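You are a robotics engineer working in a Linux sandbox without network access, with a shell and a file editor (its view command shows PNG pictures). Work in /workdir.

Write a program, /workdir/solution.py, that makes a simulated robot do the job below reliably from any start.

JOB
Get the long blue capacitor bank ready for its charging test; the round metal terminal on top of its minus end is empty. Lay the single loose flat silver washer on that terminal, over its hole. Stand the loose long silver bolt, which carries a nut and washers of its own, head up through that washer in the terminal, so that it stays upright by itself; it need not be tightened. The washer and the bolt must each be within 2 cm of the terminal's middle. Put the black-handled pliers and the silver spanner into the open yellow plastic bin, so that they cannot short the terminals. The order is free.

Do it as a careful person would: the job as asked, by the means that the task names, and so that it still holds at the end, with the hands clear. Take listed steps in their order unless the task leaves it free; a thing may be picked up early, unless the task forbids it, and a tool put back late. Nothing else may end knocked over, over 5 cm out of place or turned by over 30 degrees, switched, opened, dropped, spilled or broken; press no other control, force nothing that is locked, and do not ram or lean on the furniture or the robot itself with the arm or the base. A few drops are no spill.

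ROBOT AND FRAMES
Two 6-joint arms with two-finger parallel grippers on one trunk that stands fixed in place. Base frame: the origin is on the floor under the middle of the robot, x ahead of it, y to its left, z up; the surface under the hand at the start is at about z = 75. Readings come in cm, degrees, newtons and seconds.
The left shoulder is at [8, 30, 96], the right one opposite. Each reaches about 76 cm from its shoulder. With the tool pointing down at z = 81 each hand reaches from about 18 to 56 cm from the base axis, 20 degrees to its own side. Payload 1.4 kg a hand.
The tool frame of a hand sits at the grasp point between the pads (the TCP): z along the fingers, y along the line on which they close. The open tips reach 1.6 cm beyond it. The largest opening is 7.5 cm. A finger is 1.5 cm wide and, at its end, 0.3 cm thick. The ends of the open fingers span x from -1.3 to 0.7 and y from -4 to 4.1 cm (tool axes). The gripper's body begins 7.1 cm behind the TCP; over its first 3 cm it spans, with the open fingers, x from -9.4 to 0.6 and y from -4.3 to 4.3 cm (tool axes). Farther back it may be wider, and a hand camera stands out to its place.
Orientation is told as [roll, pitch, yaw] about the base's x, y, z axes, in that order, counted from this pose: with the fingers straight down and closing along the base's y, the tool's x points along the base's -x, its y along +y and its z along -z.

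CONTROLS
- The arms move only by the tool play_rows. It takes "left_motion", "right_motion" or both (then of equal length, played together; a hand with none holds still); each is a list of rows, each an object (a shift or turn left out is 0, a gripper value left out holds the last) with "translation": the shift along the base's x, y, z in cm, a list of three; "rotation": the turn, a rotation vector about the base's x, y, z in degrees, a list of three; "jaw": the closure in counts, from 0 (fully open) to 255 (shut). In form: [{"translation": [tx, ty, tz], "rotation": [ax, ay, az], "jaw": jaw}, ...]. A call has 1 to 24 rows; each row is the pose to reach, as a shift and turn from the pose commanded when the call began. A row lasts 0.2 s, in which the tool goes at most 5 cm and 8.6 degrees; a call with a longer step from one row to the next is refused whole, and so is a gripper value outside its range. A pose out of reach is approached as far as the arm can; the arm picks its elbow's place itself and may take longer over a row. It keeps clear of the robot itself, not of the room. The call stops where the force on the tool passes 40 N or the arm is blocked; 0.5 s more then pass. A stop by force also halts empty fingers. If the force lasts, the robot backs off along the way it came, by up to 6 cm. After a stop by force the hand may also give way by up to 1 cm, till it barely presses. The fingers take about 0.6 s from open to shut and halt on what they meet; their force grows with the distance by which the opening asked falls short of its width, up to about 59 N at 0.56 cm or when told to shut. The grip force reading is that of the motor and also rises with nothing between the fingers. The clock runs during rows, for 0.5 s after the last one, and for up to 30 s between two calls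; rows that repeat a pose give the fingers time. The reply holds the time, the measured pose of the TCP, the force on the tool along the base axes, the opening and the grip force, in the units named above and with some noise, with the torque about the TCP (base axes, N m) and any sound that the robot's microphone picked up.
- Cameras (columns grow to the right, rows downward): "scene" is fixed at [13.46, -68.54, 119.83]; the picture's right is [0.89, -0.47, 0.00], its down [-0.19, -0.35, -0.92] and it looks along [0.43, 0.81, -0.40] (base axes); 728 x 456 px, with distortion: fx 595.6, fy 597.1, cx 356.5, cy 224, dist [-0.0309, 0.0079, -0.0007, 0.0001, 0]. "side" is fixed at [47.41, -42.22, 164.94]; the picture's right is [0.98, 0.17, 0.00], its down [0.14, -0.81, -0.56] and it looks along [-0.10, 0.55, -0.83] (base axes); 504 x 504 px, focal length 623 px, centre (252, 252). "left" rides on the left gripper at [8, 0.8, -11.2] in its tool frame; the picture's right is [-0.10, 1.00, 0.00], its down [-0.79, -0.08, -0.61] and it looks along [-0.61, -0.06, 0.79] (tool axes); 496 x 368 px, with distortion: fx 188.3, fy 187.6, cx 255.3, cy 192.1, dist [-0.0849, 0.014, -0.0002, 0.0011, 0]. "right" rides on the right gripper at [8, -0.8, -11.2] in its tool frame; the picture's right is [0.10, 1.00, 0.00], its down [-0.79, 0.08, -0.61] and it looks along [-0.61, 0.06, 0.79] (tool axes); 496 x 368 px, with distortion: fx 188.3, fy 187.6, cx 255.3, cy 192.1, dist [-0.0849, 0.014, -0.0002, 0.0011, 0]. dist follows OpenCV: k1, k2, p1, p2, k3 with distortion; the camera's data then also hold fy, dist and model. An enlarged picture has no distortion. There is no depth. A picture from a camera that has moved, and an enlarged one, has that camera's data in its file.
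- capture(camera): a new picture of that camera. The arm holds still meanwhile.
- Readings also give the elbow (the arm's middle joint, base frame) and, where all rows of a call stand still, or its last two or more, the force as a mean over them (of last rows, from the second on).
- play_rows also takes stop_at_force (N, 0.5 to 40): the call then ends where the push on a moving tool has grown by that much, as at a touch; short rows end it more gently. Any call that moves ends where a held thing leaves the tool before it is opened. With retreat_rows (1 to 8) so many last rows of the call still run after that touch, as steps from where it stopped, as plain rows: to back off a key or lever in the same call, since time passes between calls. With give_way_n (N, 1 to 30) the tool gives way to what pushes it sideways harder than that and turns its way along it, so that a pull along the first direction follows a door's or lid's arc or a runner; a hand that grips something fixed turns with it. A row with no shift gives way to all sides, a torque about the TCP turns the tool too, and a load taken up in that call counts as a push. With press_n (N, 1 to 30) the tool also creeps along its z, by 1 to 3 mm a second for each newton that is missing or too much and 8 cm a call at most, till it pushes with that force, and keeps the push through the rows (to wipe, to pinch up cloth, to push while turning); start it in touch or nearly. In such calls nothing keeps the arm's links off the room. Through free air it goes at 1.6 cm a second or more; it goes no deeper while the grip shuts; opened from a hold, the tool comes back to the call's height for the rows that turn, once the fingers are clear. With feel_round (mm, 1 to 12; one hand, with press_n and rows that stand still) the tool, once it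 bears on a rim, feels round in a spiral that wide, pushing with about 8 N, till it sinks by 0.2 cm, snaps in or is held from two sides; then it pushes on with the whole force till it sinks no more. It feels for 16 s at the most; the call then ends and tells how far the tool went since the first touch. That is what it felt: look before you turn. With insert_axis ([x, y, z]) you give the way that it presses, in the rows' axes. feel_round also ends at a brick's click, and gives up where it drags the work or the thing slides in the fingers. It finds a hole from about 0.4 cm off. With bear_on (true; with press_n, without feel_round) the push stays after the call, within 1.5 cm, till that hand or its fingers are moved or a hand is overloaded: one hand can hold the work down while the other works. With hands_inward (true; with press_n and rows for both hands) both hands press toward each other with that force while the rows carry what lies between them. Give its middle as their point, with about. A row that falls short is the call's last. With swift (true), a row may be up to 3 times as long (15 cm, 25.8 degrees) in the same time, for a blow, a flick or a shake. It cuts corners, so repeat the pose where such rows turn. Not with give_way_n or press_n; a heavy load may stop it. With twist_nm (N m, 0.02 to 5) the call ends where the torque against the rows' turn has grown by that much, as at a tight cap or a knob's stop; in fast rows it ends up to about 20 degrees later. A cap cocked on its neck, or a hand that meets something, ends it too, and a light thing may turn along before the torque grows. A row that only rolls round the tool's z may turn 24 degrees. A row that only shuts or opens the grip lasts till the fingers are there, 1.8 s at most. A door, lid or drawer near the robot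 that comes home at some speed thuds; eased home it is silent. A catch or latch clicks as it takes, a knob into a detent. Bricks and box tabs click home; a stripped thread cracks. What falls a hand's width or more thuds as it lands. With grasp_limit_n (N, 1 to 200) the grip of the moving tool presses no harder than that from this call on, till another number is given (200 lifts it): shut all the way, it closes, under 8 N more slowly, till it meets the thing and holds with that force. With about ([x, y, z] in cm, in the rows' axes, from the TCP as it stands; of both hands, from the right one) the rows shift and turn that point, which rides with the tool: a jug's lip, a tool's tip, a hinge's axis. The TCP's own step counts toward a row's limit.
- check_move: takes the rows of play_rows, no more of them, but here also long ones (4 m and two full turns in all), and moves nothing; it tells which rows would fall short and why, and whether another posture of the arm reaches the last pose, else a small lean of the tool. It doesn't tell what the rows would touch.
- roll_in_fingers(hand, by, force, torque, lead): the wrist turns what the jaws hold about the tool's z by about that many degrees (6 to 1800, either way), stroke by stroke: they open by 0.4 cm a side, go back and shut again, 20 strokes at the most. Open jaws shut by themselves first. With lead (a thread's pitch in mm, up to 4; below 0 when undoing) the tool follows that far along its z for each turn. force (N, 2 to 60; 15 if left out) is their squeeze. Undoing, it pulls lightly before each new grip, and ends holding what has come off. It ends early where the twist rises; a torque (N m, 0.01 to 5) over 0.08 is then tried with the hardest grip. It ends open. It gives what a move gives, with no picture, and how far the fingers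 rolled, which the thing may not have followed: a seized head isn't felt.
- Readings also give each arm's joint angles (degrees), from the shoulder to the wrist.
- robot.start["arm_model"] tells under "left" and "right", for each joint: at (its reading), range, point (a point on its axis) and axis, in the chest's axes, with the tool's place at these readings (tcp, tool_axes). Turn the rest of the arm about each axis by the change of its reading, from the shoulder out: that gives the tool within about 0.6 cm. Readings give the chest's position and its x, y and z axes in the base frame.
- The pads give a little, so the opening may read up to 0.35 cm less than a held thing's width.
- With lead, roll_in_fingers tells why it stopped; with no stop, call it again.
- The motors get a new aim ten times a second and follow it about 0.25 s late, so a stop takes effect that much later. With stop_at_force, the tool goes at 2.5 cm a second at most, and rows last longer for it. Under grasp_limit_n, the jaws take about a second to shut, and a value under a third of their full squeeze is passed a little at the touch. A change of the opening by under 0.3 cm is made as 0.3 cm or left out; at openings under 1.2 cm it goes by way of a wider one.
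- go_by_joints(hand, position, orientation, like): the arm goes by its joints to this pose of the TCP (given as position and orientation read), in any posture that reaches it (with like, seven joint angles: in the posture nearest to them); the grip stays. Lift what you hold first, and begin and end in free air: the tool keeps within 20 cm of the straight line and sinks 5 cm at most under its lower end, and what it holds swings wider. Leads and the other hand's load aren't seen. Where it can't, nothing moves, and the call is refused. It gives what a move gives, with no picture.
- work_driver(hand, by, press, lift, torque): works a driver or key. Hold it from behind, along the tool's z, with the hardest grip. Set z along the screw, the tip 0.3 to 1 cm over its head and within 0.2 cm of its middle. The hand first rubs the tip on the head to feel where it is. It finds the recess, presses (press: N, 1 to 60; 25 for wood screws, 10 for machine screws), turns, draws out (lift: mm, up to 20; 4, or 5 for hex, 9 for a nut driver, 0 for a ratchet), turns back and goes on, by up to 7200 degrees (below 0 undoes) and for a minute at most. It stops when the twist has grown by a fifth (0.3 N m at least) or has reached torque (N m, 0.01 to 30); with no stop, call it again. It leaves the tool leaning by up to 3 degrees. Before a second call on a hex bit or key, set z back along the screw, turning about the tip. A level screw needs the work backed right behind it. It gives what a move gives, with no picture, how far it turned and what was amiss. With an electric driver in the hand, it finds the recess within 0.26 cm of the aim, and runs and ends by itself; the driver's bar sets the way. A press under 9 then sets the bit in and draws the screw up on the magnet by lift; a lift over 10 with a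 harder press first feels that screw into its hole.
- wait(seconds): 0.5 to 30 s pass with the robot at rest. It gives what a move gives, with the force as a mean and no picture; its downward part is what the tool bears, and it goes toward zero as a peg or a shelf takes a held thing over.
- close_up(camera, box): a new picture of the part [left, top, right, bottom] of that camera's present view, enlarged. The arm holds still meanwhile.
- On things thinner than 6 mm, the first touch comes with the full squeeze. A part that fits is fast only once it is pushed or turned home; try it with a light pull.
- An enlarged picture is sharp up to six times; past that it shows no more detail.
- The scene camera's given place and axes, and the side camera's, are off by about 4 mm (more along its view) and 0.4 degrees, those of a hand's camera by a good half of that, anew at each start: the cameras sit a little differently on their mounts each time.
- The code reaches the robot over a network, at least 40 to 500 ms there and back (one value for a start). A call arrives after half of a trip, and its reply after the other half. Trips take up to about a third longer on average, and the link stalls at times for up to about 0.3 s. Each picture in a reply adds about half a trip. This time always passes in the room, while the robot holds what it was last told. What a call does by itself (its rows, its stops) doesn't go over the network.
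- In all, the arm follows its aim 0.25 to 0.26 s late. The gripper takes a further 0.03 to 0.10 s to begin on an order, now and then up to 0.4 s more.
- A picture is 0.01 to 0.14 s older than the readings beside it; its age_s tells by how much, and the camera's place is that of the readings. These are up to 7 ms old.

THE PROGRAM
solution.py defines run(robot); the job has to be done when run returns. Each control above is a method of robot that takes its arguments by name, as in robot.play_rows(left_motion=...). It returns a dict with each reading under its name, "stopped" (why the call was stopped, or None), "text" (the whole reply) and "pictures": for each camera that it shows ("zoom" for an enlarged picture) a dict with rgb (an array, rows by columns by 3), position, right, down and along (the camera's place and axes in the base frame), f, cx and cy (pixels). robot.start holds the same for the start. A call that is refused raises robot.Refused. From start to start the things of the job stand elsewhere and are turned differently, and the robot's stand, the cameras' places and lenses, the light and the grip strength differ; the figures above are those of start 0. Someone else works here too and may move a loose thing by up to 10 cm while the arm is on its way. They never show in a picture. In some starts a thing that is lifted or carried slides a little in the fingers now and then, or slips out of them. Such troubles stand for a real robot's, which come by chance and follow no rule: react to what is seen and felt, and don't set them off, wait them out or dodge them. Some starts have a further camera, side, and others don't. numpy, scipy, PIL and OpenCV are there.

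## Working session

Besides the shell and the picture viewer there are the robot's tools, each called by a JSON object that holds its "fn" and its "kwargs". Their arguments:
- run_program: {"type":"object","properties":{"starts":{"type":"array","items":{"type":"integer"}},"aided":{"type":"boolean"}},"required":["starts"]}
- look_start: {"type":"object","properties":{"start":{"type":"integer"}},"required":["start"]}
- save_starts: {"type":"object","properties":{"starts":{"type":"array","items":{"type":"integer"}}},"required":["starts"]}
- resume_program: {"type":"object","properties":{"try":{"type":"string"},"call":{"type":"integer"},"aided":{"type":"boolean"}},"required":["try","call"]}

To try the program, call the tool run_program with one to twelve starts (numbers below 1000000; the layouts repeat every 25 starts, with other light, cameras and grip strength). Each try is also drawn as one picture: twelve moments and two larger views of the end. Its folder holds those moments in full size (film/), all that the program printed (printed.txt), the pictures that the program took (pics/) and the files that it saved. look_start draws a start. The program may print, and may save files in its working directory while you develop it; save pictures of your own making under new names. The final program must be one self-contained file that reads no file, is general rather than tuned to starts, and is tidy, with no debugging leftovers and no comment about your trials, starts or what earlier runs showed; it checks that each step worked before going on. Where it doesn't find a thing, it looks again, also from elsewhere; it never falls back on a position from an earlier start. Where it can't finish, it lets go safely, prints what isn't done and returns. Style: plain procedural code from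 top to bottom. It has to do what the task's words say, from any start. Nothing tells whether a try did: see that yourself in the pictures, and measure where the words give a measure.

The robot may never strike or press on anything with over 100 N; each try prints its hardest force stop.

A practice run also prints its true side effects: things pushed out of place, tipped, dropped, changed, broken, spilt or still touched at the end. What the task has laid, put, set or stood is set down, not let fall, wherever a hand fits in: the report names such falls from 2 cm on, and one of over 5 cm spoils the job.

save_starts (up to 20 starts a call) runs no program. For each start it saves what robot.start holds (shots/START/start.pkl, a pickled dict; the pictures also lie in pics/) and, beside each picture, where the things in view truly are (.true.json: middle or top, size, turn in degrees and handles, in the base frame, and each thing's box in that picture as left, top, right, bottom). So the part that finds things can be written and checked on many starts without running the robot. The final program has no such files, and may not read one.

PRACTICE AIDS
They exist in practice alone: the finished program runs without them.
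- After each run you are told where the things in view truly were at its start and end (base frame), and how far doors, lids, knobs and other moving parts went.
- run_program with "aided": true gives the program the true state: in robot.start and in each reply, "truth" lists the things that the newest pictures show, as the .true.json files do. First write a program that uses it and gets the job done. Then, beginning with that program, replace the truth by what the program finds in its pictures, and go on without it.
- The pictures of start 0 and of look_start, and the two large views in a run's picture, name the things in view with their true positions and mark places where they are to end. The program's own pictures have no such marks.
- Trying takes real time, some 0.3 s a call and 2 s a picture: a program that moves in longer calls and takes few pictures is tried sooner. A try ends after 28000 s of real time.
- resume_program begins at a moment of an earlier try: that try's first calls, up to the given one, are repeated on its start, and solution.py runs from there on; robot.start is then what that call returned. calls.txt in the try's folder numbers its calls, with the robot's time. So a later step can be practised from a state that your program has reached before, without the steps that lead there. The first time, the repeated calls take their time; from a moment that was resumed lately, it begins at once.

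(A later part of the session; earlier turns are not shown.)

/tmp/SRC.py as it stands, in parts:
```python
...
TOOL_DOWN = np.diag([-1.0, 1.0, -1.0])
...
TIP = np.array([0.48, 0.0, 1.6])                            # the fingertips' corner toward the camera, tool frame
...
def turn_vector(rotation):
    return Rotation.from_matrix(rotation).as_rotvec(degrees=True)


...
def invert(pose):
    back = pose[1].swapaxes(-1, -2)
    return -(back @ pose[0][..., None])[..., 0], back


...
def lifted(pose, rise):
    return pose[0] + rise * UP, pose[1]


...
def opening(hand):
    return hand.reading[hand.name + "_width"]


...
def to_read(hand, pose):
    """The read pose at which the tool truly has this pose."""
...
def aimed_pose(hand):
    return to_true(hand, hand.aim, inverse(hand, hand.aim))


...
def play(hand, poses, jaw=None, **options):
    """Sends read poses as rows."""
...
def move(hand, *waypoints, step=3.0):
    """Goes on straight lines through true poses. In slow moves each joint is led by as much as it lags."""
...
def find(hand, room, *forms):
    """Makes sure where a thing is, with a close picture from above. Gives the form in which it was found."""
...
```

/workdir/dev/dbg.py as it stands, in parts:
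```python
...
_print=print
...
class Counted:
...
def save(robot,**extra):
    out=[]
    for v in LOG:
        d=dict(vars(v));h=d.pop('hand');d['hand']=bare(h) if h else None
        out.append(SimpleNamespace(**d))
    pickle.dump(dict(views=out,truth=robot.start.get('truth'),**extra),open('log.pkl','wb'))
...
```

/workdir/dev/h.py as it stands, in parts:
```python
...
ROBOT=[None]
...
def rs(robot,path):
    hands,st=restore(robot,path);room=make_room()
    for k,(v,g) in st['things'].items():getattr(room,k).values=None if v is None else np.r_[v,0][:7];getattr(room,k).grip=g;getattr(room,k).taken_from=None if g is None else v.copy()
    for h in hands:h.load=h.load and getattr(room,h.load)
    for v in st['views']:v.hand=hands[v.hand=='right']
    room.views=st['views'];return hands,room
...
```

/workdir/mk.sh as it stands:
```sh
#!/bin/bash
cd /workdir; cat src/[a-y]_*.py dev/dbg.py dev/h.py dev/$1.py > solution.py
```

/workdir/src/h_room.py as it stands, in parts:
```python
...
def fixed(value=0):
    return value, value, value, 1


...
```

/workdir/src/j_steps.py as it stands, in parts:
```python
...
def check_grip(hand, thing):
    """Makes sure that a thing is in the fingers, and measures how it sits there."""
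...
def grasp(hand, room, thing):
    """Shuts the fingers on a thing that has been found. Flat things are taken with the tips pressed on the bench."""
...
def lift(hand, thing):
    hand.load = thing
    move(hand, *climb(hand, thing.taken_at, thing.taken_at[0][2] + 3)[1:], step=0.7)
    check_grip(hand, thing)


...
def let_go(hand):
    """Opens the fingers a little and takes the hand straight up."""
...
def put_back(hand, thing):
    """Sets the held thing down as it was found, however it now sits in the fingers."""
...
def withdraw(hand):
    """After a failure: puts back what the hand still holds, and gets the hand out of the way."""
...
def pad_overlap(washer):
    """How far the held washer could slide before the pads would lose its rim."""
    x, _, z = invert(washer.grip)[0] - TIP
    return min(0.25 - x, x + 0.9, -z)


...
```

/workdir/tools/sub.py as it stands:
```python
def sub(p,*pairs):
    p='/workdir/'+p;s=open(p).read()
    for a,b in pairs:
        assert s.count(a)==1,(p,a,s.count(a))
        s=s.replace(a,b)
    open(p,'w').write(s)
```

{"fn": "resume_program", "kwargs": {"try": "054_start117", "call": 177}}

```text
start 117: the program ran to its end; ended at 1228 s after 606 calls; force stops 0; side effects: none; picture: runs/064_start117/film.png
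truly, at the start (base frame, cm): washer middle [53.0, 5.0, 75.1], turned -90.0 degrees; supercapacitor bank middle [43.5, 29.9, 82.1], turned -82.0 degrees; minus terminal bolt middle [34.0, 20.0, 78.4], turned -90.0 degrees; pliers middle [38.8, 5.1, 75.6], turned 81.0 degrees; parts bin middle [56.3, -15.7, 81.2], turned 81.0 degrees; spanner middle [33.7, -22.5, 75.4], turned -82.0 degrees; minus terminal nut middle [34.0, 20.0, 76.5], turned to 90.0 degrees (shut 0.0, open 12470.0); minus terminal washer middle [34.0, 20.0, 75.8], slid to -0.02 (shut 0.0, open 4.3); marker pen middle [47.0, -39.0, 75.9], turned 7.0 degrees; plus terminal washer middle [41.3, 45.6, 89.4], slid to -0.0 (shut 0.0, open 2.7); plus spring washer middle [41.3, 45.6, 89.6], slid to 0.03 (shut 0.0, open 2.8); plus terminal nut middle [41.3, 45.6, 90.0], turned to 90.0 degrees (shut 0.0, open 7862.0); plus terminal bolt middle [41.3, 45.6, 91.1], turned -82.0 degrees; pen middle [45.0, -46.0, 75.5], turned -6.0 degrees; glass fuse middle [57.0, -28.5, 75.3], turned -65.0 degrees; ceramic fuse middle [61.0, -29.7, 75.3], turned -105.0 degrees
truly, at the end (base frame, cm): washer middle [50.0, 6.6, 75.1], turned -93.0 degrees; supercapacitor bank middle [43.5, 29.9, 82.1], turned -82.0 degrees; minus terminal bolt middle [34.0, 20.0, 78.4], turned -90.0 degrees; pliers middle [55.7, -17.9, 76.0], turned -12.0 degrees; parts bin middle [56.3, -15.7, 81.2], turned 81.0 degrees; spanner middle [57.1, -13.1, 75.8], turned 167.0 degrees; black alligator clip middle [45.9, -0.7, 75.6], turned 138.0 degrees; black alligator clip lever middle [45.2, -1.0, 75.6], turned to -0.0 degrees (shut 0.0, open 38.0); black banana plug middle [60.1, 18.2, 78.3], turned -97.0 degrees; black clip lead middle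 [58.7, 9.3, 75.2]; red banana plug middle [60.4, 20.1, 78.3], turned -97.0 degrees; multimeter range dial middle [64.4, 18.7, 78.4], turned to 54.0 degrees (shut 0.0, open 180.0); multimeter middle [66.1, 18.5, 76.6], turned -97.0 degrees; minus terminal nut middle [34.0, 20.0, 76.5], turned to 90.0 degrees (shut 0.0, open 12470.0); minus terminal washer middle [34.0, 20.0, 75.8], slid to -0.02 (shut 0.0, open 4.3); black meter lead middle [56.6, 27.2, 76.2]
truly, parts that move: minus terminal nut turns from 0 (shut) to 12470 (open) degrees: 90 at the start, 90 to 90 on the way, 90 at the end; minus terminal washer slides from 0 (shut) to 43 (open) mm: -0.2 at the start, -0.2 to -0.2 on the way, -0.2 at the end; plus terminal washer slides from 0 (shut) to 27 (open) mm: -0 at the start, -0 to -0 on the way, -0 at the end; plus spring washer slides from 0 (shut) to 28 (open) mm: 0.3 at the start, 0.3 to 0.3 on the way, 0.3 at the end; plus terminal nut turns from 0 (shut) to 7862 (open) degrees: 90 at the start, 90 to 90 on the way, 90 at the end; pliers handle turns from 0 (shut) to 34 (open) degrees: 5 at the start, -0 to 5 on the way, -0 at the end; black alligator clip lever turns from 0 (shut) to 38 (open) degrees: -0 at the start, -0 to -0 on the way, -0 at the end; multimeter range dial turns from 0 (shut) to 180 (open) degrees: 54 at the start, 54 to 54 on the way, 54 at the end
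F 12 held 50 s [-0.45 -0.21] 2.27 (-0.49 -0.14 2) (-0.46 -0.13 2) (-0.49 -0.17 2) (-0.44 -0.17 2) (-0.45 -0.11 2) (-0.49 -0.06 2) (-0.48 -0.10 2)
F 5 held 50 s [-0.19 -0.23] 2.3 (-0.17 -0.29 2) (-0.20 -0.28 2) (-0.19 -0.23 2) (-0.24 -0.26 2) (-0.21 -0.23 2) (-0.24 -0.22 2) (-0.21 -0.21 2)
F 12 LOST 28 s [-0.28 -0.29] stopped in row 4 (left hand):  (-0.35 -0.13 2) (-0.30 -0.19 2) (-0.32 -0.20 2)
F 25 held 51 s [ 0.01 -0.36] 2.23 (-0.06 -0.30 2) (-0.05 -0.30 2) (-0.05 -0.31 2) (-0.02 -0.34 2) (-0.01 -0.35 2) (0.18 -0.33 2) (0.16 -0.32 1)
F 12 held 50 s [-0.05 -0.42] 2.25 (-0.10 -0.32 1) (-0.13 -0.27 1) (-0.15 -0.32 1) (-0.14 -0.33 1) (-0.11 -0.32 1) (-0.14 -0.34 1) (-0.09 -0.32 1)
F 12 LOST 42 s [-0.19 -0.32] stopped in row 4 (left hand):  (-0.16 -0.34 2) (-0.18 -0.30 2) (-0.16 -0.32 2) (-0.21 -0.31 2) (-0.19 -0.34 2)
F 25 held 50 s [-0.16 -0.3 ] 2.24 (-0.14 -0.35 1) (-0.11 -0.32 1) (-0.13 -0.35 1) (-0.12 -0.32 1) (-0.10 -0.36 1) (-0.14 -0.35 1) (-0.11 -0.33 2)
```

```bash
cd /workdir && cat > dev/w2.py <<'EOF'
RES=eval(open('/workdir/dev/res.txt').read())
def go(robot):
    CAP[0]=5000
    hands,room=rs(robot,RES['ck']);hand=hands[0];w=getattr(room,RES['thing']);out=[]
    try:
        find(hand,room,w);grasp(hand,room,w);t0=hand.reading['t'];lift(hand,w);top=aimed_pose(hand)
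        for k in range(RES['n']):
            move(hand,lifted(top,-1.2),(top[0]+[-2,0,0],top[1]),top,step=2.5)
            if k%3==0:
                check_grip(hand,w);q=invert(w.grip);out.append('(%.2f %.2f %.0f)'%(q[0][0],q[0][2],turn_vector(q[1]@TOOL_DOWN)[1]))
        _print('held %.0f s'%(hand.reading['t']-t0),*out)
    except Failed as e:
        _print('LOST %.0f s'%(hand.reading['t']-t0),str(e)[:30],*out)
def run(robot):
    robot=Counted(robot);ROBOT[0]=robot
    try:go(robot)
    finally:save(robot)
EOF
echo "dict(ck='/workdir/runs/054_start108/pliers.pkl',thing='bolt',n=120)" > dev/res.txt; ./mk.sh w2
```

```text
(no output)
```

{"fn": "resume_program", "kwargs": {"try": "054_start108", "call": 179}}

```text
start 108: the program ran to its end; ended at 639 s after 274 calls; force stops 0; side effects: minus bolt is still touched; picture: runs/065_start108/film.png
truly, at the start (base frame, cm): washer middle [53.0, 5.0, 75.1], turned -90.0 degrees; supercapacitor bank middle [43.5, 29.9, 82.1], turned -82.0 degrees; minus terminal bolt middle [34.0, 20.0, 78.4], turned -90.0 degrees; pliers middle [33.7, 6.5, 75.6], turned 90.0 degrees; parts bin middle [54.3, -13.2, 81.2], turned 89.0 degrees; spanner middle [35.6, -13.2, 75.4], turned 94.0 degrees; minus terminal nut middle [34.0, 20.0, 76.5], turned to 90.0 degrees (shut 0.0, open 12470.0); minus terminal washer middle [34.0, 20.0, 75.8], slid to -0.02 (shut 0.0, open 4.3); marker pen middle [47.0, -39.0, 75.9], turned 7.0 degrees; plus terminal washer middle [41.3, 45.6, 89.4], slid to -0.0 (shut 0.0, open 2.7); plus spring washer middle [41.3, 45.6, 89.6], slid to 0.03 (shut 0.0, open 2.8); plus terminal nut middle [41.3, 45.6, 90.0], turned to 90.0 degrees (shut 0.0, open 7862.0); plus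 terminal bolt middle [41.3, 45.6, 91.1], turned -82.0 degrees; pen middle [45.0, -46.0, 75.5], turned -6.0 degrees; glass fuse middle [57.0, -28.5, 75.3], turned -65.0 degrees; ceramic fuse middle [61.0, -29.7, 75.3], turned -105.0 degrees
truly, at the end (base frame, cm): washer middle [53.0, 5.0, 75.1], turned -90.0 degrees; supercapacitor bank middle [43.5, 29.9, 82.1], turned -82.0 degrees; minus terminal bolt middle [33.8, 19.7, 81.6], turned -88.0 degrees; pliers middle [53.2, -14.8, 76.1], turned 5.0 degrees; parts bin middle [54.3, -13.2, 81.2], turned 89.0 degrees; spanner middle [54.2, -11.2, 75.8], turned 1.0 degrees; minus terminal nut middle [33.8, 19.7, 79.7], turned to 90.0 degrees (shut 0.0, open 12470.0); minus spring washer middle [33.8, 19.7, 79.3], slid to 0.03 (shut 0.0, open 4.4); minus terminal washer middle [33.8, 19.7, 79.1], slid to -0.02 (shut 0.0, open 4.3); adapter minus wire middle [53.0, 31.6, 75.2]; black meter lead middle [56.6, 27.2, 76.2]; black alligator clip lever middle [45.2, -1.0, 75.6], turned to -0.0 degrees (shut 0.0, open 38.0); black alligator clip middle [45.9, -0.7, 75.6], turned 138.0 degrees; red meter lead middle [56.8, 29.3, 76.4]; plus terminal washer middle [41.3, 45.6, 89.4], slid to -0.0 (shut 0.0, open 2.7); plus terminal nut middle [41.3, 45.6, 90.0], turned to 90.0 degrees (shut 0.0, open 7862.0)
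truly, parts that move: minus terminal nut turns from 0 (shut) to 12470 (open) degrees: 90 at the start, 90 to 90 on the way, 90 at the end; minus terminal washer slides from 0 (shut) to 43 (open) mm: -0.2 at the start, -0.2 to -0.2 on the way, -0.2 at the end; plus terminal washer slides from 0 (shut) to 27 (open) mm: -0 at the start, -0 to -0 on the way, -0 at the end; plus spring washer slides from 0 (shut) to 28 (open) mm: 0.3 at the start, 0.3 to 0.3 on the way, 0.3 at the end; plus terminal nut turns from 0 (shut) to 7862 (open) degrees: 90 at the start, 90 to 90 on the way, 90 at the end; pliers handle turns from 0 (shut) to 34 (open) degrees: -0 at the start, -0 to -0 on the way, -0 at the end; minus spring washer slides from 0 (shut) to 44 (open) mm: 0.3 at the start, 0.3 to 0.3 on the way, 0.3 at the end; black alligator clip lever turns from 0 (shut) to 38 (open) degrees: -0 at the start, -0 to -0 on the way, -0 at the end
held 276 s (1.23 6.62 12) (1.24 6.58 12) (1.26 6.60 12) (1.24 6.65 12) (1.26 6.64 12) (1.25 6.62 12) (1.24 6.64 12) (1.22 6.66 12) (1.24 6.64 12) (1.26 6.66 12) (1.24 6.68 12) (1.25 6.67 12) (1.26 6.61 12) (1.25 6.61 12) (1.26 6.64 12) (1.23 6.66 12) (1.24 6.62 12) (1.25 6.64 12) (1.27 6.60 12) (1.24 6.61 12) (1.24 6.66 12) (1.25 6.66 12) (1.26 6.64 12) (1.24 6.61 12) (1.24 6.62 12) (1.24 6.63 12) (1.26 6.67 12) (1.24 6.62 12) (1.25 6.64 12) (1.20 6.68 12) (1.25 6.62 12) (1.25 6.60 12) (1.26 6.65 12) (1.23 6.67 12) (1.27 6.62 12) (1.25 6.64 12) (1.26 6.65 12) (1.27 6.65 12) (1.26 6.64 12) (1.27 6.64 12)
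```

```bash
cd /workdir && cat > dev/w3.py <<'EOF'
RES=eval(open('/workdir/dev/res.txt').read())
PRESS=[7];_bear=bear_down
def bear_down(hand,force):_bear(hand,PRESS[0])
def shake(hand,top,n,kind):
    r=to_read(hand,top);t=hand.reading['t'];cyc={'box':[[0,0,-1.2],[-2,0,0],[0,0,0],[0,0,0]],'x':[[-2,0,0],[-2,0,0],[0,0,0],[0,0,0]],'z':[[0,0,1.5],[0,0,1.5],[0,0,0],[0,0,0]],'y':[[0,2,0],[0,2,0],[0,0,0],[0,0,0]],
      'slow':[[-2*(1-np.cos(k*np.pi/12))/2,0,-.6*np.sin(k*np.pi/12)] for k in range(1,25)]}[kind]
    for k in range(n):
        DONE[0]=k*24;play(hand,[(r[0]+v,r[1]) for v in cyc*(24//len(cyc))])
    DONE[0]=n*24
DONE=[0]
def go(robot):
    CAP[0]=9000
    hands,room=rs(robot,RES['ck']);hand=hands[0];w=room.washer;home=None;res={}
    for rep in range(RES['reps']):
      for V in RES['variants']:
        w.force=V.get('F',12);w.behind=V.get('b',0);PRESS[0]=V.get('press',7);p=V.get('p');w.grips[2]=(10,38,10,15) if p is None else fixed(p);DONE[0]=0;g=None
        try:
            find(hand,room,w)
            if home is None:home=w.values.copy()
            for _ in range(3):
                grasp(hand,room,w)
                if pad_overlap(w)>0.08:break
            g=invert(w.grip)[0]-TIP;wd=opening(hand);lift(hand,w)
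            top=(aimed_pose(hand)[0]+np.r_[home[:2]-w.taken_from[:2],-0.5],aimed_pose(hand)[1]);move(hand,top,step=1.0)
            shake(hand,top,RES['n'],V.get('kind','box'))
            check_grip(hand,w);q=invert(w.grip)[0]-TIP;w.taken_from[:2]=home[:2]
            put_back(hand,w);let_go(hand);out='held (%.2f %.2f)>(%.2f %.2f) %.2f'%(g[0],g[2],q[0],q[2],wd)
        except Failed as e:
            row=str(e).split()[3] if 'row' in str(e) else '0'
            out='LOST@%d (%.2f %.2f) %.2f'%(DONE[0]+int(row),g[0],g[2],wd) if g is not None else 'ERR '+str(e)[:40]
            withdraw(hand)
        res.setdefault(str(V),[]).append(out)
    for k,v in res.items():_print(k,' | '.join(v))
def run(robot):
    robot=Counted(robot);ROBOT[0]=robot
    try:go(robot)
    finally:save(robot)
EOF
grep -h "plan \[  0\. " runs/037_start24/log.txt | head -3; echo "dict(ck='/workdir/runs/037_start24/pliers.pkl',reps=4,n=8,variants=[dict(),dict(p=0,b=0.5),dict(p=5,b=0.4),dict(b=0.4),dict(press=16)])" > dev/res.txt; ./mk.sh w3
```

```text
  plan [  0.   -5.5  10.2   0.    0.    0.    0.    0.  -20.6   0.    0. ] 0.8
  plan [  0.    0.    0.  -21.9   0.    0. ] 0.8
  plan [  0.    0.    0.  -19.6   0.    0. ] 1.0
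```

{"fn": "resume_program", "kwargs": {"try": "037_start24", "call": 181}}

```text
start 24: the program ran to its end; ended at 2721 s after 1436 calls; force stops 0; side effects: none; picture: runs/066_start24/film.png
truly, at the start (base frame, cm): washer middle [48.0, 5.0, 75.1], turned -90.0 degrees; supercapacitor bank middle [38.5, 29.9, 82.1], turned -82.0 degrees; minus terminal bolt middle [29.0, 20.0, 78.4], turned -90.0 degrees; pliers middle [33.8, 5.1, 75.6], turned 81.0 degrees; parts bin middle [48.3, -15.0, 81.2], turned -88.0 degrees; spanner middle [31.9, -17.4, 75.4], turned 99.0 degrees; marker pen middle [42.0, -39.0, 75.9], turned 7.0 degrees; minus terminal nut middle [29.0, 20.0, 76.5], turned to 90.0 degrees (shut 0.0, open 12470.0); plus terminal washer middle [36.3, 45.6, 89.4], slid to -0.0 (shut 0.0, open 2.7); plus spring washer middle [36.3, 45.6, 89.6], slid to 0.03 (shut 0.0, open 2.8); plus terminal nut middle [36.3, 45.6, 90.0], turned to 90.0 degrees (shut 0.0, open 7862.0); minus terminal washer middle [29.0, 20.0, 75.8], slid to -0.02 (shut 0.0, open 4.3); plus terminal bolt middle [36.3, 45.6, 91.1], turned -82.0 degrees; glass fuse middle [52.0, -28.5, 75.3], turned -65.0 degrees; pen middle [40.0, -46.0, 75.5], turned -6.0 degrees; ceramic fuse middle [56.0, -29.7, 75.3], turned -105.0 degrees
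truly, at the end (base frame, cm): washer middle [47.8, 4.7, 75.1], turned -85.0 degrees; supercapacitor bank middle [38.5, 29.9, 82.1], turned -82.0 degrees; minus terminal bolt middle [29.0, 20.0, 78.4], turned -90.0 degrees; pliers middle [48.1, -15.1, 76.5], turned 5.0 degrees; parts bin middle [48.3, -15.0, 81.2], turned -88.0 degrees; spanner middle [48.2, -17.6, 75.8], turned -2.0 degrees; black alligator clip middle [40.9, -0.7, 75.6], turned 138.0 degrees; black clip lead middle [53.7, 9.3, 75.2]; black alligator clip lever middle [40.2, -1.0, 75.6], turned to -0.0 degrees (shut 0.0, open 38.0); black banana plug middle [55.1, 18.2, 78.3], turned -97.0 degrees; red banana plug middle [55.4, 20.1, 78.3], turned -97.0 degrees; multimeter range dial middle [59.4, 18.7, 78.4], turned to 54.0 degrees (shut 0.0, open 180.0); marker pen middle [42.0, -39.0, 75.9], turned 7.0 degrees; pliers handle middle [47.7, -13.4, 76.2], turned to 0.1 degrees (shut 0.0, open 34.0); multimeter middle [61.1, 18.5, 76.6], turned -97.0 degrees; pen middle [40.0, -46.0, 75.5], turned -6.0 degrees
truly, parts that move: minus terminal nut turns from 0 (shut) to 12470 (open) degrees: 90 at the start, 90 to 90 on the way, 90 at the end; plus terminal washer slides from 0 (shut) to 27 (open) mm: -0 at the start, -0 to -0 on the way, -0 at the end; plus spring washer slides from 0 (shut) to 28 (open) mm: 0.3 at the start, 0.3 to 0.3 on the way, 0.3 at the end; plus terminal nut turns from 0 (shut) to 7862 (open) degrees: 90 at the start, 90 to 90 on the way, 90 at the end; minus terminal washer slides from 0 (shut) to 43 (open) mm: -0.2 at the start, -0.2 to -0.2 on the way, -0.2 at the end; pliers handle turns from 0 (shut) to 34 (open) degrees: 5 at the start, -0 to 5 on the way, 0.1 at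 the end; black alligator clip lever turns from 0 (shut) to 38 (open) degrees: -0 at the start, -0 to -0 on the way, -0 at the end; multimeter range dial turns from 0 (shut) to 180 (open) degrees: 54 at the start, 54 to 54 on the way, 54 at the end
{} held (-0.45 -0.25)>(-0.47 -0.23) 2.27 | held (-0.23 -0.26)>(-0.20 -0.24) 2.27 | held (-0.25 -0.28)>(-0.27 -0.27) 2.26 | held (-0.25 -0.23)>(-0.29 -0.23) 2.27
{'p': 0, 'b': 0.5} held (-0.52 -0.40)>(-0.53 -0.36) 2.32 | held (-0.34 -0.54)>(-0.68 0.00) 2.32 | held (-0.33 -0.26)>(-0.54 0.00) 2.32 | held (-0.48 -0.52)>(-0.56 -0.32) 2.32
{'p': 5, 'b': 0.4} held (-0.40 -0.35)>(-0.47 -0.24) 2.27 | held (-0.54 -0.32)>(-0.61 -0.25) 2.27 | held (-0.50 -0.31)>(-0.54 -0.21) 2.29 | held (-0.65 -0.31)>(-0.70 -0.23) 2.27
{'b': 0.4} held (-0.59 -0.22)>(-0.57 -0.24) 2.27 | held (-0.65 -0.14)>(-0.66 -0.14) 2.27 | held (-0.62 -0.20)>(-0.60 -0.23) 2.27 | held (-0.76 -0.15)>(-0.71 -0.24) 2.27
{'press': 16} held (-0.14 -0.26)>(-0.18 -0.25) 2.26 | held (-0.25 -0.29)>(-0.26 -0.25) 2.26 | held (-0.23 -0.31)>(-0.22 -0.33) 2.27 | held (-0.33 -0.27)>(-0.33 -0.26) 2.26
```

```bash
cd /workdir && echo "dict(ck='/workdir/runs/037_start24/pliers.pkl',reps=4,n=8,variants=[dict(p=17),dict(p=25),dict(p=17,b=-0.2)])" > dev/res.txt; ./mk.sh w3
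```

```text
(no output)
```

{"fn": "resume_program", "kwargs": {"try": "037_start24", "call": 181}}

```text
start 24: the program ran to its end; ended at 1689 s after 836 calls; force stops 0; side effects: none; picture: runs/067_start24/film.png
truly, at the start (base frame, cm): washer middle [48.0, 5.0, 75.1], turned -90.0 degrees; supercapacitor bank middle [38.5, 29.9, 82.1], turned -82.0 degrees; minus terminal bolt middle [29.0, 20.0, 78.4], turned -90.0 degrees; pliers middle [33.8, 5.1, 75.6], turned 81.0 degrees; parts bin middle [48.3, -15.0, 81.2], turned -88.0 degrees; spanner middle [31.9, -17.4, 75.4], turned 99.0 degrees; marker pen middle [42.0, -39.0, 75.9], turned 7.0 degrees; minus terminal nut middle [29.0, 20.0, 76.5], turned to 90.0 degrees (shut 0.0, open 12470.0); plus terminal washer middle [36.3, 45.6, 89.4], slid to -0.0 (shut 0.0, open 2.7); plus spring washer middle [36.3, 45.6, 89.6], slid to 0.03 (shut 0.0, open 2.8); plus terminal nut middle [36.3, 45.6, 90.0], turned to 90.0 degrees (shut 0.0, open 7862.0); minus terminal washer middle [29.0, 20.0, 75.8], slid to -0.02 (shut 0.0, open 4.3); plus terminal bolt middle [36.3, 45.6, 91.1], turned -82.0 degrees; glass fuse middle [52.0, -28.5, 75.3], turned -65.0 degrees; pen middle [40.0, -46.0, 75.5], turned -6.0 degrees; ceramic fuse middle [56.0, -29.7, 75.3], turned -105.0 degrees
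truly, at the end (base frame, cm): washer middle [47.9, 4.6, 75.1], turned -85.0 degrees; supercapacitor bank middle [38.5, 29.9, 82.1], turned -82.0 degrees; minus terminal bolt middle [29.0, 20.0, 78.4], turned -90.0 degrees; pliers middle [48.1, -15.1, 76.5], turned 5.0 degrees; parts bin middle [48.3, -15.0, 81.2], turned -88.0 degrees; spanner middle [48.2, -17.6, 75.8], turned -2.0 degrees; black alligator clip middle [40.9, -0.7, 75.6], turned 138.0 degrees; black clip lead middle [53.7, 9.3, 75.2]; black banana plug middle [55.1, 18.2, 78.3], turned -97.0 degrees; black alligator clip lever middle [40.2, -1.0, 75.6], turned to -0.0 degrees (shut 0.0, open 38.0); red banana plug middle [55.4, 20.1, 78.3], turned -97.0 degrees; multimeter range dial middle [59.4, 18.7, 78.4], turned to 54.0 degrees (shut 0.0, open 180.0); pliers handle middle [47.7, -13.4, 76.2], turned to 0.1 degrees (shut 0.0, open 34.0); marker pen middle [42.0, -39.0, 75.9], turned 7.0 degrees; multimeter middle [61.1, 18.5, 76.6], turned -97.0 degrees; pen middle [40.0, -46.0, 75.5], turned -6.0 degrees
truly, parts that move: minus terminal nut turns from 0 (shut) to 12470 (open) degrees: 90 at the start, 90 to 90 on the way, 90 at the end; plus terminal washer slides from 0 (shut) to 27 (open) mm: -0 at the start, -0 to -0 on the way, -0 at the end; plus spring washer slides from 0 (shut) to 28 (open) mm: 0.3 at the start, 0.3 to 0.3 on the way, 0.3 at the end; plus terminal nut turns from 0 (shut) to 7862 (open) degrees: 90 at the start, 90 to 90 on the way, 90 at the end; minus terminal washer slides from 0 (shut) to 43 (open) mm: -0.2 at the start, -0.2 to -0.2 on the way, -0.2 at the end; black alligator clip lever turns from 0 (shut) to 38 (open) degrees: -0 at the start, -0 to -0 on the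 way, -0 at the end; multimeter range dial turns from 0 (shut) to 180 (open) degrees: 54 at the start, 54 to 54 on the way, 54 at the end; pliers handle turns from 0 (shut) to 34 (open) degrees: 0.1 at the start, 0.1 to 0.1 on the way, 0.1 at the end
{'p': 17} held (-0.21 -0.17)>(-0.29 -0.22) 2.27 | held (-0.29 -0.18)>(-0.27 -0.21) 2.27 | held (-0.19 -0.27)>(-0.19 -0.23) 2.27 | held (-0.18 -0.27)>(-0.26 -0.20) 2.27
{'p': 25} held (-0.08 -0.31)>(-0.09 -0.21) 2.27 | held (-0.11 -0.25)>(-0.16 -0.16) 2.26 | held (-0.30 -0.13)>(-0.36 -0.08) 2.26 | held (-0.12 -0.27)>(-0.09 -0.24) 2.27
{'p': 17, 'b': -0.2} held (0.00 -0.33)>(-0.07 -0.19) 2.27 | held (-0.09 -0.29)>(-0.14 -0.23) 2.27 | held (-0.00 -0.28)>(-0.05 -0.26) 2.27 | held (0.05 -0.30)>(0.02 -0.32) 2.27
```

```bash
cd /workdir && echo "dict(ck='/workdir/runs/054_start108/pliers.pkl',reps=4,n=8,variants=[dict(),dict(b=0.4),dict(press=16)])" > dev/res.txt; ./mk.sh w3
```

```text
(no output)
```

{"fn": "resume_program", "kwargs": {"try": "054_start108", "call": 179}}

```text
start 108: the program ran to its end; ended at 1381 s after 636 calls; force stops 0; side effects: washer tipped; picture: runs/068_start108/film.png
truly, at the start (base frame, cm): washer middle [53.0, 5.0, 75.1], turned -90.0 degrees; supercapacitor bank middle [43.5, 29.9, 82.1], turned -82.0 degrees; minus terminal bolt middle [34.0, 20.0, 78.4], turned -90.0 degrees; pliers middle [33.7, 6.5, 75.6], turned 90.0 degrees; parts bin middle [54.3, -13.2, 81.2], turned 89.0 degrees; spanner middle [35.6, -13.2, 75.4], turned 94.0 degrees; minus terminal nut middle [34.0, 20.0, 76.5], turned to 90.0 degrees (shut 0.0, open 12470.0); minus terminal washer middle [34.0, 20.0, 75.8], slid to -0.02 (shut 0.0, open 4.3); marker pen middle [47.0, -39.0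, 75.9], turned 7.0 degrees; plus terminal washer middle [41.3, 45.6, 89.4], slid to -0.0 (shut 0.0, open 2.7); plus spring washer middle [41.3, 45.6, 89.6], slid to 0.03 (shut 0.0, open 2.8); plus terminal nut middle [41.3, 45.6, 90.0], turned to 90.0 degrees (shut 0.0, open 7862.0); plus terminal bolt middle [41.3, 45.6, 91.1], turned -82.0 degrees; pen middle [45.0, -46.0, 75.5], turned -6.0 degrees; glass fuse middle [57.0, -28.5, 75.3], turned -65.0 degrees; ceramic fuse middle [61.0, -29.7, 75.3], turned -105.0 degrees
truly, at the end (base frame, cm): 
truly, parts that move: minus terminal nut turns from 0 (shut) to 12470 (open) degrees: 90 at the start, 90 to 90 on the way, 90 at the end; minus terminal washer slides from 0 (shut) to 43 (open) mm: -0.2 at the start, -0.2 to -0.2 on the way, -0.2 at the end; plus terminal washer slides from 0 (shut) to 27 (open) mm: -0 at the start, -0 to -0 on the way, -0 at the end; plus spring washer slides from 0 (shut) to 28 (open) mm: 0.3 at the start, 0.3 to 0.3 on the way, 0.3 at the end; plus terminal nut turns from 0 (shut) to 7862 (open) degrees: 90 at the start, 90 to 90 on the way, 90 at the end; black alligator clip lever turns from 0 (shut) to 38 (open) degrees: -0 at the start, -0 to -0 on the way, -0 at the end; pliers handle turns from 0 (shut) to 34 (open) degrees: -0 at the start, -0 to -0 on the way, -0 at the end; multimeter range dial turns from 0 (shut) to 180 (open) degrees: 54 at the start, 54 to 54 on the way, 54 at the end
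{} LOST@65 (-0.32 -0.11) 2.27 | LOST@71 (-0.04 -0.28) 2.27 | LOST@90 (-0.07 -0.22) 2.30 | LOST@192 (0.07 -0.27) 2.27
{'b': 0.4} LOST@10 (-0.51 -0.17) 2.27 | LOST@21 (-0.50 -0.11) 2.23 | LOST@18 (-0.43 -0.11) 2.27 | ERR the washer missed the fingers or slipped
{'press': 16} LOST@32 (-0.56 -0.15) 2.27 | held (-0.00 -0.31)>(0.08 -0.31) 2.30 | ERR the washer missed the fingers or slipped | ERR the washer missed the fingers or slipped
```

```bash
cd /workdir && python - <<'EOF'
exec(open('/workdir/tools/sub.py').read())
sub('dev/w3.py',("np.r_[home[:2]-w.taken_from[:2],-0.5]","np.r_[home[:2]-w.taken_from[:2]+V.get('at',0),-1.0]"),
("if home is None:home=w.values.copy()","if home is None:home=w.values.copy()+np.r_[RES.get('home',[0,0]),np.zeros(5)]"))
EOF
echo "dict(ck='/workdir/runs/054_start108/pliers.pkl',reps=3,n=6,home=[-7,0],variants=[dict(),dict(F=40),dict(F=3)])" > dev/res.txt; ./mk.sh w3
```

```text
(no output)
```

{"fn": "resume_program", "kwargs": {"try": "054_start108", "call": 179}}

```text
start 108: the program ran to its end; ended at 1129 s after 490 calls; force stops 0; side effects: none; picture: runs/069_start108/film.png
truly, at the start (base frame, cm): washer middle [53.0, 5.0, 75.1], turned -90.0 degrees; supercapacitor bank middle [43.5, 29.9, 82.1], turned -82.0 degrees; minus terminal bolt middle [34.0, 20.0, 78.4], turned -90.0 degrees; pliers middle [33.7, 6.5, 75.6], turned 90.0 degrees; parts bin middle [54.3, -13.2, 81.2], turned 89.0 degrees; spanner middle [35.6, -13.2, 75.4], turned 94.0 degrees; minus terminal nut middle [34.0, 20.0, 76.5], turned to 90.0 degrees (shut 0.0, open 12470.0); minus terminal washer middle [34.0, 20.0, 75.8], slid to -0.02 (shut 0.0, open 4.3); marker pen middle [47.0, -39.0, 75.9], turned 7.0 degrees; plus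 terminal washer middle [41.3, 45.6, 89.4], slid to -0.0 (shut 0.0, open 2.7); plus spring washer middle [41.3, 45.6, 89.6], slid to 0.03 (shut 0.0, open 2.8); plus terminal nut middle [41.3, 45.6, 90.0], turned to 90.0 degrees (shut 0.0, open 7862.0); plus terminal bolt middle [41.3, 45.6, 91.1], turned -82.0 degrees; pen middle [45.0, -46.0, 75.5], turned -6.0 degrees; glass fuse middle [57.0, -28.5, 75.3], turned -65.0 degrees; ceramic fuse middle [61.0, -29.7, 75.3], turned -105.0 degrees
truly, at the end (base frame, cm): washer middle [46.2, 4.8, 75.1], turned -103.0 degrees; supercapacitor bank middle [43.5, 29.9, 82.1], turned -82.0 degrees; minus terminal bolt middle [34.0, 20.0, 78.4], turned -90.0 degrees; pliers middle [53.2, -14.8, 76.1], turned 5.0 degrees; parts bin middle [54.3, -13.2, 81.2], turned 89.0 degrees; spanner middle [54.2, -11.2, 75.8], turned 1.0 degrees; plus terminal bolt middle [41.3, 45.6, 91.1], turned -82.0 degrees; plus terminal nut middle [41.3, 45.6, 90.0], turned to 90.0 degrees (shut 0.0, open 7862.0); plus terminal washer middle [41.3, 45.6, 89.4], slid to -0.0 (shut 0.0, open 2.7); minus terminal nut middle [34.0, 20.0, 76.5], turned to 90.0 degrees (shut 0.0, open 12470.0); minus terminal washer middle [34.0, 20.0, 75.8], slid to -0.02 (shut 0.0, open 4.3); marker pen middle [47.0, -39.0, 75.9], turned 7.0 degrees; pen middle [45.0, -46.0, 75.5], turned -6.0 degrees; adapter plus wire middle [51.4, 39.0, 75.4]; adapter minus wire middle [53.0, 31.6, 75.2]; adapter plus wire middle [50.5, 47.3, 75.5]
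truly, parts that move: minus terminal nut turns from 0 (shut) to 12470 (open) degrees: 90 at the start, 90 to 90 on the way, 90 at the end; minus terminal washer slides from 0 (shut) to 43 (open) mm: -0.2 at the start, -0.2 to -0.2 on the way, -0.2 at the end; plus terminal washer slides from 0 (shut) to 27 (open) mm: -0 at the start, -0 to -0 on the way, -0 at the end; plus spring washer slides from 0 (shut) to 28 (open) mm: 0.3 at the start, 0.3 to 0.3 on the way, 0.3 at the end; plus terminal nut turns from 0 (shut) to 7862 (open) degrees: 90 at the start, 90 to 90 on the way, 90 at the end; black alligator clip lever turns from 0 (shut) to 38 (open) degrees: -0 at the start, -0 to -0 on the way, -0 at the end; pliers handle turns from 0 (shut) to 34 (open) degrees: -0 at the start, -0 to -0 on the way, -0 at the end; multimeter range dial turns from 0 (shut) to 180 (open) degrees: 54 at the start, 54 to 54 on the way, 54 at the end
{} held (-0.10 -0.25)>(-0.06 -0.31) 2.27 | LOST@10 (-0.25 -0.25) 2.27 | LOST@114 (-0.19 -0.23) 2.27
{'F': 40} held (-0.17 -0.27)>(-0.39 -0.19) 2.27 | held (-0.17 -0.28)>(-0.13 -0.29) 2.23 | held (-0.06 -0.30)>(0.09 -0.37) 2.23
{'F': 3} ERR the washer missed the fingers or slipped | ERR the washer missed the fingers or slipped | ERR the washer missed the fingers or slipped
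```

```bash
cd /workdir && echo "dict(ck='/workdir/runs/054_start108/pliers.pkl',reps=6,n=6,home=[-7,-1],variants=[dict(F=200),dict(F=30),dict(F=12)])" > dev/res.txt; ./mk.sh w3
```

```text
(no output)
```

{"fn": "resume_program", "kwargs": {"try": "054_start108", "call": 179}}

```text
start 108: the program ran to its end; ended at 878 s after 319 calls; force stops 0; side effects: none; picture: runs/070_start108/film.png
truly, at the start (base frame, cm): washer middle [53.0, 5.0, 75.1], turned -90.0 degrees; supercapacitor bank middle [43.5, 29.9, 82.1], turned -82.0 degrees; minus terminal bolt middle [34.0, 20.0, 78.4], turned -90.0 degrees; pliers middle [33.7, 6.5, 75.6], turned 90.0 degrees; parts bin middle [54.3, -13.2, 81.2], turned 89.0 degrees; spanner middle [35.6, -13.2, 75.4], turned 94.0 degrees; minus terminal nut middle [34.0, 20.0, 76.5], turned to 90.0 degrees (shut 0.0, open 12470.0); minus terminal washer middle [34.0, 20.0, 75.8], slid to -0.02 (shut 0.0, open 4.3); marker pen middle [47.0, -39.0, 75.9], turned 7.0 degrees; plus terminal washer middle [41.3, 45.6, 89.4], slid to -0.0 (shut 0.0, open 2.7); plus spring washer middle [41.3, 45.6, 89.6], slid to 0.03 (shut 0.0, open 2.8); plus terminal nut middle [41.3, 45.6, 90.0], turned to 90.0 degrees (shut 0.0, open 7862.0); plus terminal bolt middle [41.3, 45.6, 91.1], turned -82.0 degrees; pen middle [45.0, -46.0, 75.5], turned -6.0 degrees; glass fuse middle [57.0, -28.5, 75.3], turned -65.0 degrees; ceramic fuse middle [61.0, -29.7, 75.3], turned -105.0 degrees
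truly, at the end (base frame, cm): washer middle [40.1, 11.7, 75.1], turned -100.0 degrees; supercapacitor bank middle [43.5, 29.9, 82.1], turned -82.0 degrees; minus terminal bolt middle [34.0, 20.0, 78.4], turned -90.0 degrees; pliers middle [53.2, -14.8, 76.1], turned 5.0 degrees; parts bin middle [54.3, -13.2, 81.2], turned 89.0 degrees; spanner middle [54.2, -11.2, 75.8], turned 1.0 degrees; plus terminal bolt middle [41.3, 45.6, 91.1], turned -82.0 degrees; plus terminal nut middle [41.3, 45.6, 90.0], turned to 90.0 degrees (shut 0.0, open 7862.0); plus terminal washer middle [41.3, 45.6, 89.4], slid to -0.0 (shut 0.0, open 2.7); minus terminal nut middle [34.0, 20.0, 76.5], turned to 90.0 degrees (shut 0.0, open 12470.0); minus terminal washer middle [34.0, 20.0, 75.8], slid to -0.02 (shut 0.0, open 4.3); marker pen middle [47.0, -39.0, 75.9], turned 7.0 degrees; pen middle [45.0, -46.0, 75.5], turned -6.0 degrees; adapter plus wire middle [51.4, 39.0, 75.4]; adapter minus wire middle [53.0, 31.6, 75.2]; adapter plus wire middle [50.5, 47.3, 75.5]
truly, parts that move: minus terminal nut turns from 0 (shut) to 12470 (open) degrees: 90 at the start, 90 to 90 on the way, 90 at the end; minus terminal washer slides from 0 (shut) to 43 (open) mm: -0.2 at the start, -0.2 to -0.2 on the way, -0.2 at the end; plus terminal washer slides from 0 (shut) to 27 (open) mm: -0 at the start, -0 to -0 on the way, -0 at the end; plus spring washer slides from 0 (shut) to 28 (open) mm: 0.3 at the start, 0.3 to 0.3 on the way, 0.3 at the end; plus terminal nut turns from 0 (shut) to 7862 (open) degrees: 90 at the start, 90 to 90 on the way, 90 at the end; black alligator clip lever turns from 0 (shut) to 38 (open) degrees: -0 at the start, -0 to -0 on the way, -0 at the end; pliers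 handle turns from 0 (shut) to 34 (open) degrees: -0 at the start, -0 to -0 on the way, -0 at the end; multimeter range dial turns from 0 (shut) to 180 (open) degrees: 54 at the start, 54 to 54 on the way, 54 at the end
{'F': 200} held (-0.02 -0.25)>(0.11 -0.39) 2.23 | ERR the washer cannot be seen in the expecte | ERR there is no room to take the washer | ERR there is no room to take the washer | ERR there is no room to take the washer | ERR there is no room to take the washer
{'F': 30} held (-0.17 -0.21)>(-0.11 -0.32) 2.23 | ERR there is no room to take the washer | ERR there is no room to take the washer | ERR there is no room to take the washer | ERR there is no room to take the washer | ERR there is no room to take the washer
{'F': 12} LOST@141 (-0.11 -0.26) 2.30 | ERR there is no room to take the washer | ERR there is no room to take the washer | ERR there is no room to take the washer | ERR there is no room to take the washer | ERR there is no room to take the washer
```

```bash
cd /workdir && sed -i 's/V.get(.at.,0),-1.0\]/V.get("at",0),-1.2]/; s/\[\[0,0,-1.2\],\[-2,0,0\]/[[0,0,-0.8],[-2,0,0]/' dev/w3.py && echo "dict(ck='/workdir/runs/057_start215/pliers.pkl',reps=7,n=6,home=[-3,-3],variants=[dict(F=200),dict(F=30)])" > dev/res.txt; ./mk.sh w3
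```

```text
(no output)
```

{"fn": "resume_program", "kwargs": {"try": "057_start215", "call": 191}}

```text
start 215: the program ran to its end; ended at 1959 s after 816 calls; force stops 0; side effects: none; picture: runs/071_start215/film.png
truly, at the start (base frame, cm): washer middle [53.0, 5.0, 75.1], turned -90.0 degrees; supercapacitor bank middle [43.5, 29.9, 82.1], turned -82.0 degrees; minus terminal bolt middle [34.0, 20.0, 78.4], turned -90.0 degrees; pliers middle [38.8, 5.1, 75.6], turned 81.0 degrees; parts bin middle [53.0, -17.0, 81.2], turned -90.0 degrees; spanner middle [35.0, -14.8, 75.4], turned -111.0 degrees; minus terminal nut middle [34.0, 20.0, 76.5], turned to 90.0 degrees (shut 0.0, open 12470.0); minus terminal washer middle [34.0, 20.0, 75.8], slid to -0.02 (shut 0.0, open 4.3); marker pen middle [47.0, -39.0, 75.9], turned 7.0 degrees; plus terminal washer middle [41.3, 45.6, 89.4], slid to -0.0 (shut 0.0, open 2.7); plus spring washer middle [41.3, 45.6, 89.6], slid to 0.03 (shut 0.0, open 2.8); plus terminal nut middle [41.3, 45.6, 90.0], turned to 90.0 degrees (shut 0.0, open 7862.0); plus terminal bolt middle [41.3, 45.6, 91.1], turned -82.0 degrees; pen middle [45.0, -46.0, 75.5], turned -6.0 degrees; glass fuse middle [57.0, -28.5, 75.3], turned -65.0 degrees; unmarked bare wire end middle [48.9, 20.4, 75.1], turned -90.0 degrees
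truly, at the end (base frame, cm): washer middle [49.6, 1.7, 75.1], turned -70.0 degrees; supercapacitor bank middle [43.5, 29.9, 82.1], turned -82.0 degrees; minus terminal bolt middle [34.0, 20.0, 78.4], turned -90.0 degrees; pliers middle [52.5, -17.3, 76.3], turned -1.0 degrees; parts bin middle [53.1, -16.9, 81.2], turned -90.0 degrees; spanner middle [51.5, -19.5, 75.8], turned 174.0 degrees; plus terminal bolt middle [41.3, 45.6, 91.1], turned -82.0 degrees; plus terminal nut middle [41.3, 45.6, 90.0], turned to 90.0 degrees (shut 0.0, open 7862.0); plus spring washer middle [41.3, 45.6, 89.6], slid to 0.03 (shut 0.0, open 2.8); plus terminal washer middle [41.3, 45.6, 89.4], slid to -0.0 (shut 0.0, open 2.7); minus terminal nut middle [34.0, 20.0, 76.5], turned to 90.0 degrees (shut 0.0, open 12470.0); minus terminal washer middle [34.0, 20.0, 75.8], slid to -0.02 (shut 0.0, open 4.3); marker pen middle [47.0, -39.0, 75.9], turned 7.0 degrees; pen middle [45.0, -46.0, 75.5], turned -6.0 degrees; adapter plus wire middle [51.4, 39.0, 75.4]; unmarked bare wire end middle [48.9, 20.4, 75.1], turned -90.0 degrees
truly, parts that move: minus terminal nut turns from 0 (shut) to 12470 (open) degrees: 90 at the start, 90 to 90 on the way, 90 at the end; minus terminal washer slides from 0 (shut) to 43 (open) mm: -0.2 at the start, -0.2 to -0.2 on the way, -0.2 at the end; plus terminal washer slides from 0 (shut) to 27 (open) mm: -0 at the start, -0 to -0 on the way, -0 at the end; plus spring washer slides from 0 (shut) to 28 (open) mm: 0.3 at the start, 0.3 to 0.3 on the way, 0.3 at the end; plus terminal nut turns from 0 (shut) to 7862 (open) degrees: 90 at the start, 90 to 90 on the way, 90 at the end; pliers handle turns from 0 (shut) to 34 (open) degrees: 5 at the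 start, -0 to 5 on the way, 0 at the end; black alligator clip lever turns from 0 (shut) to 38 (open) degrees: -0 at the start, -0 to -0 on the way, -0 at the end; fan rotor turns from 0 (shut) to 360 (open) degrees: -0 at the start, -0 to -0 on the way, -0 at the end
{'F': 200} held (-0.22 -0.23)>(-0.32 -0.11) 2.21 | held (-0.17 -0.19)>(-0.33 -0.19) 2.25 | held (-0.15 -0.20)>(-0.12 -0.26) 2.21 | held (-0.05 -0.25)>(-0.04 -0.22) 2.21 | held (-0.12 -0.21)>(-0.05 -0.25) 2.21 | held (-0.20 -0.14)>(-0.11 -0.27) 2.21 | held (-0.24 -0.18)>(-0.16 -0.21) 2.21
{'F': 30} LOST@53 (-0.18 -0.24) 2.30 | LOST@21 (0.00 -0.28) 2.23 | LOST@94 (-0.09 -0.21) 2.23 | LOST@118 (-0.04 -0.26) 2.23 | LOST@93 (-0.04 -0.23) 2.23 | LOST@120 (-0.13 -0.22) 2.23 | LOST@1 (0.04 -0.31) 2.23
```

```bash
cd /workdir && ls && cat fin.sh mk.sh && wc -l src/* && md5sum final_v2.py && cat src/[a-z]_*.py | md5sum
```

```text
dev
fin.sh
final_v2.py
layouts.py
mk.sh
pics
runs
shots
solution.py
src
src_old1
src_old2
src_old3
src_old4
src_old5
src_old6
start0
tools
#!/bin/bash
cd /workdir; cat src/[a-z]_*.py > solution.py; python -c "import solution"; wc -l solution.py; md5sum solution.py
#!/bin/bash
cd /workdir; cat src/[a-y]_*.py dev/dbg.py dev/h.py dev/$1.py > solution.py
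  114 src/a_head.py
  236 src/b_arm.py
  183 src/c_cam.py
   89 src/d_fit.py
  111 src/e_things.py
   93 src/f_find.py
  139 src/g_plan.py
   77 src/h_room.py
  149 src/i_see.py
  309 src/j_steps.py
   11 src/z_run.py
 1511 total
7a428dbb6cf80a2585a9c5e84b199bce  final_v2.py
7a428dbb6cf80a2585a9c5e84b199bce  -
```

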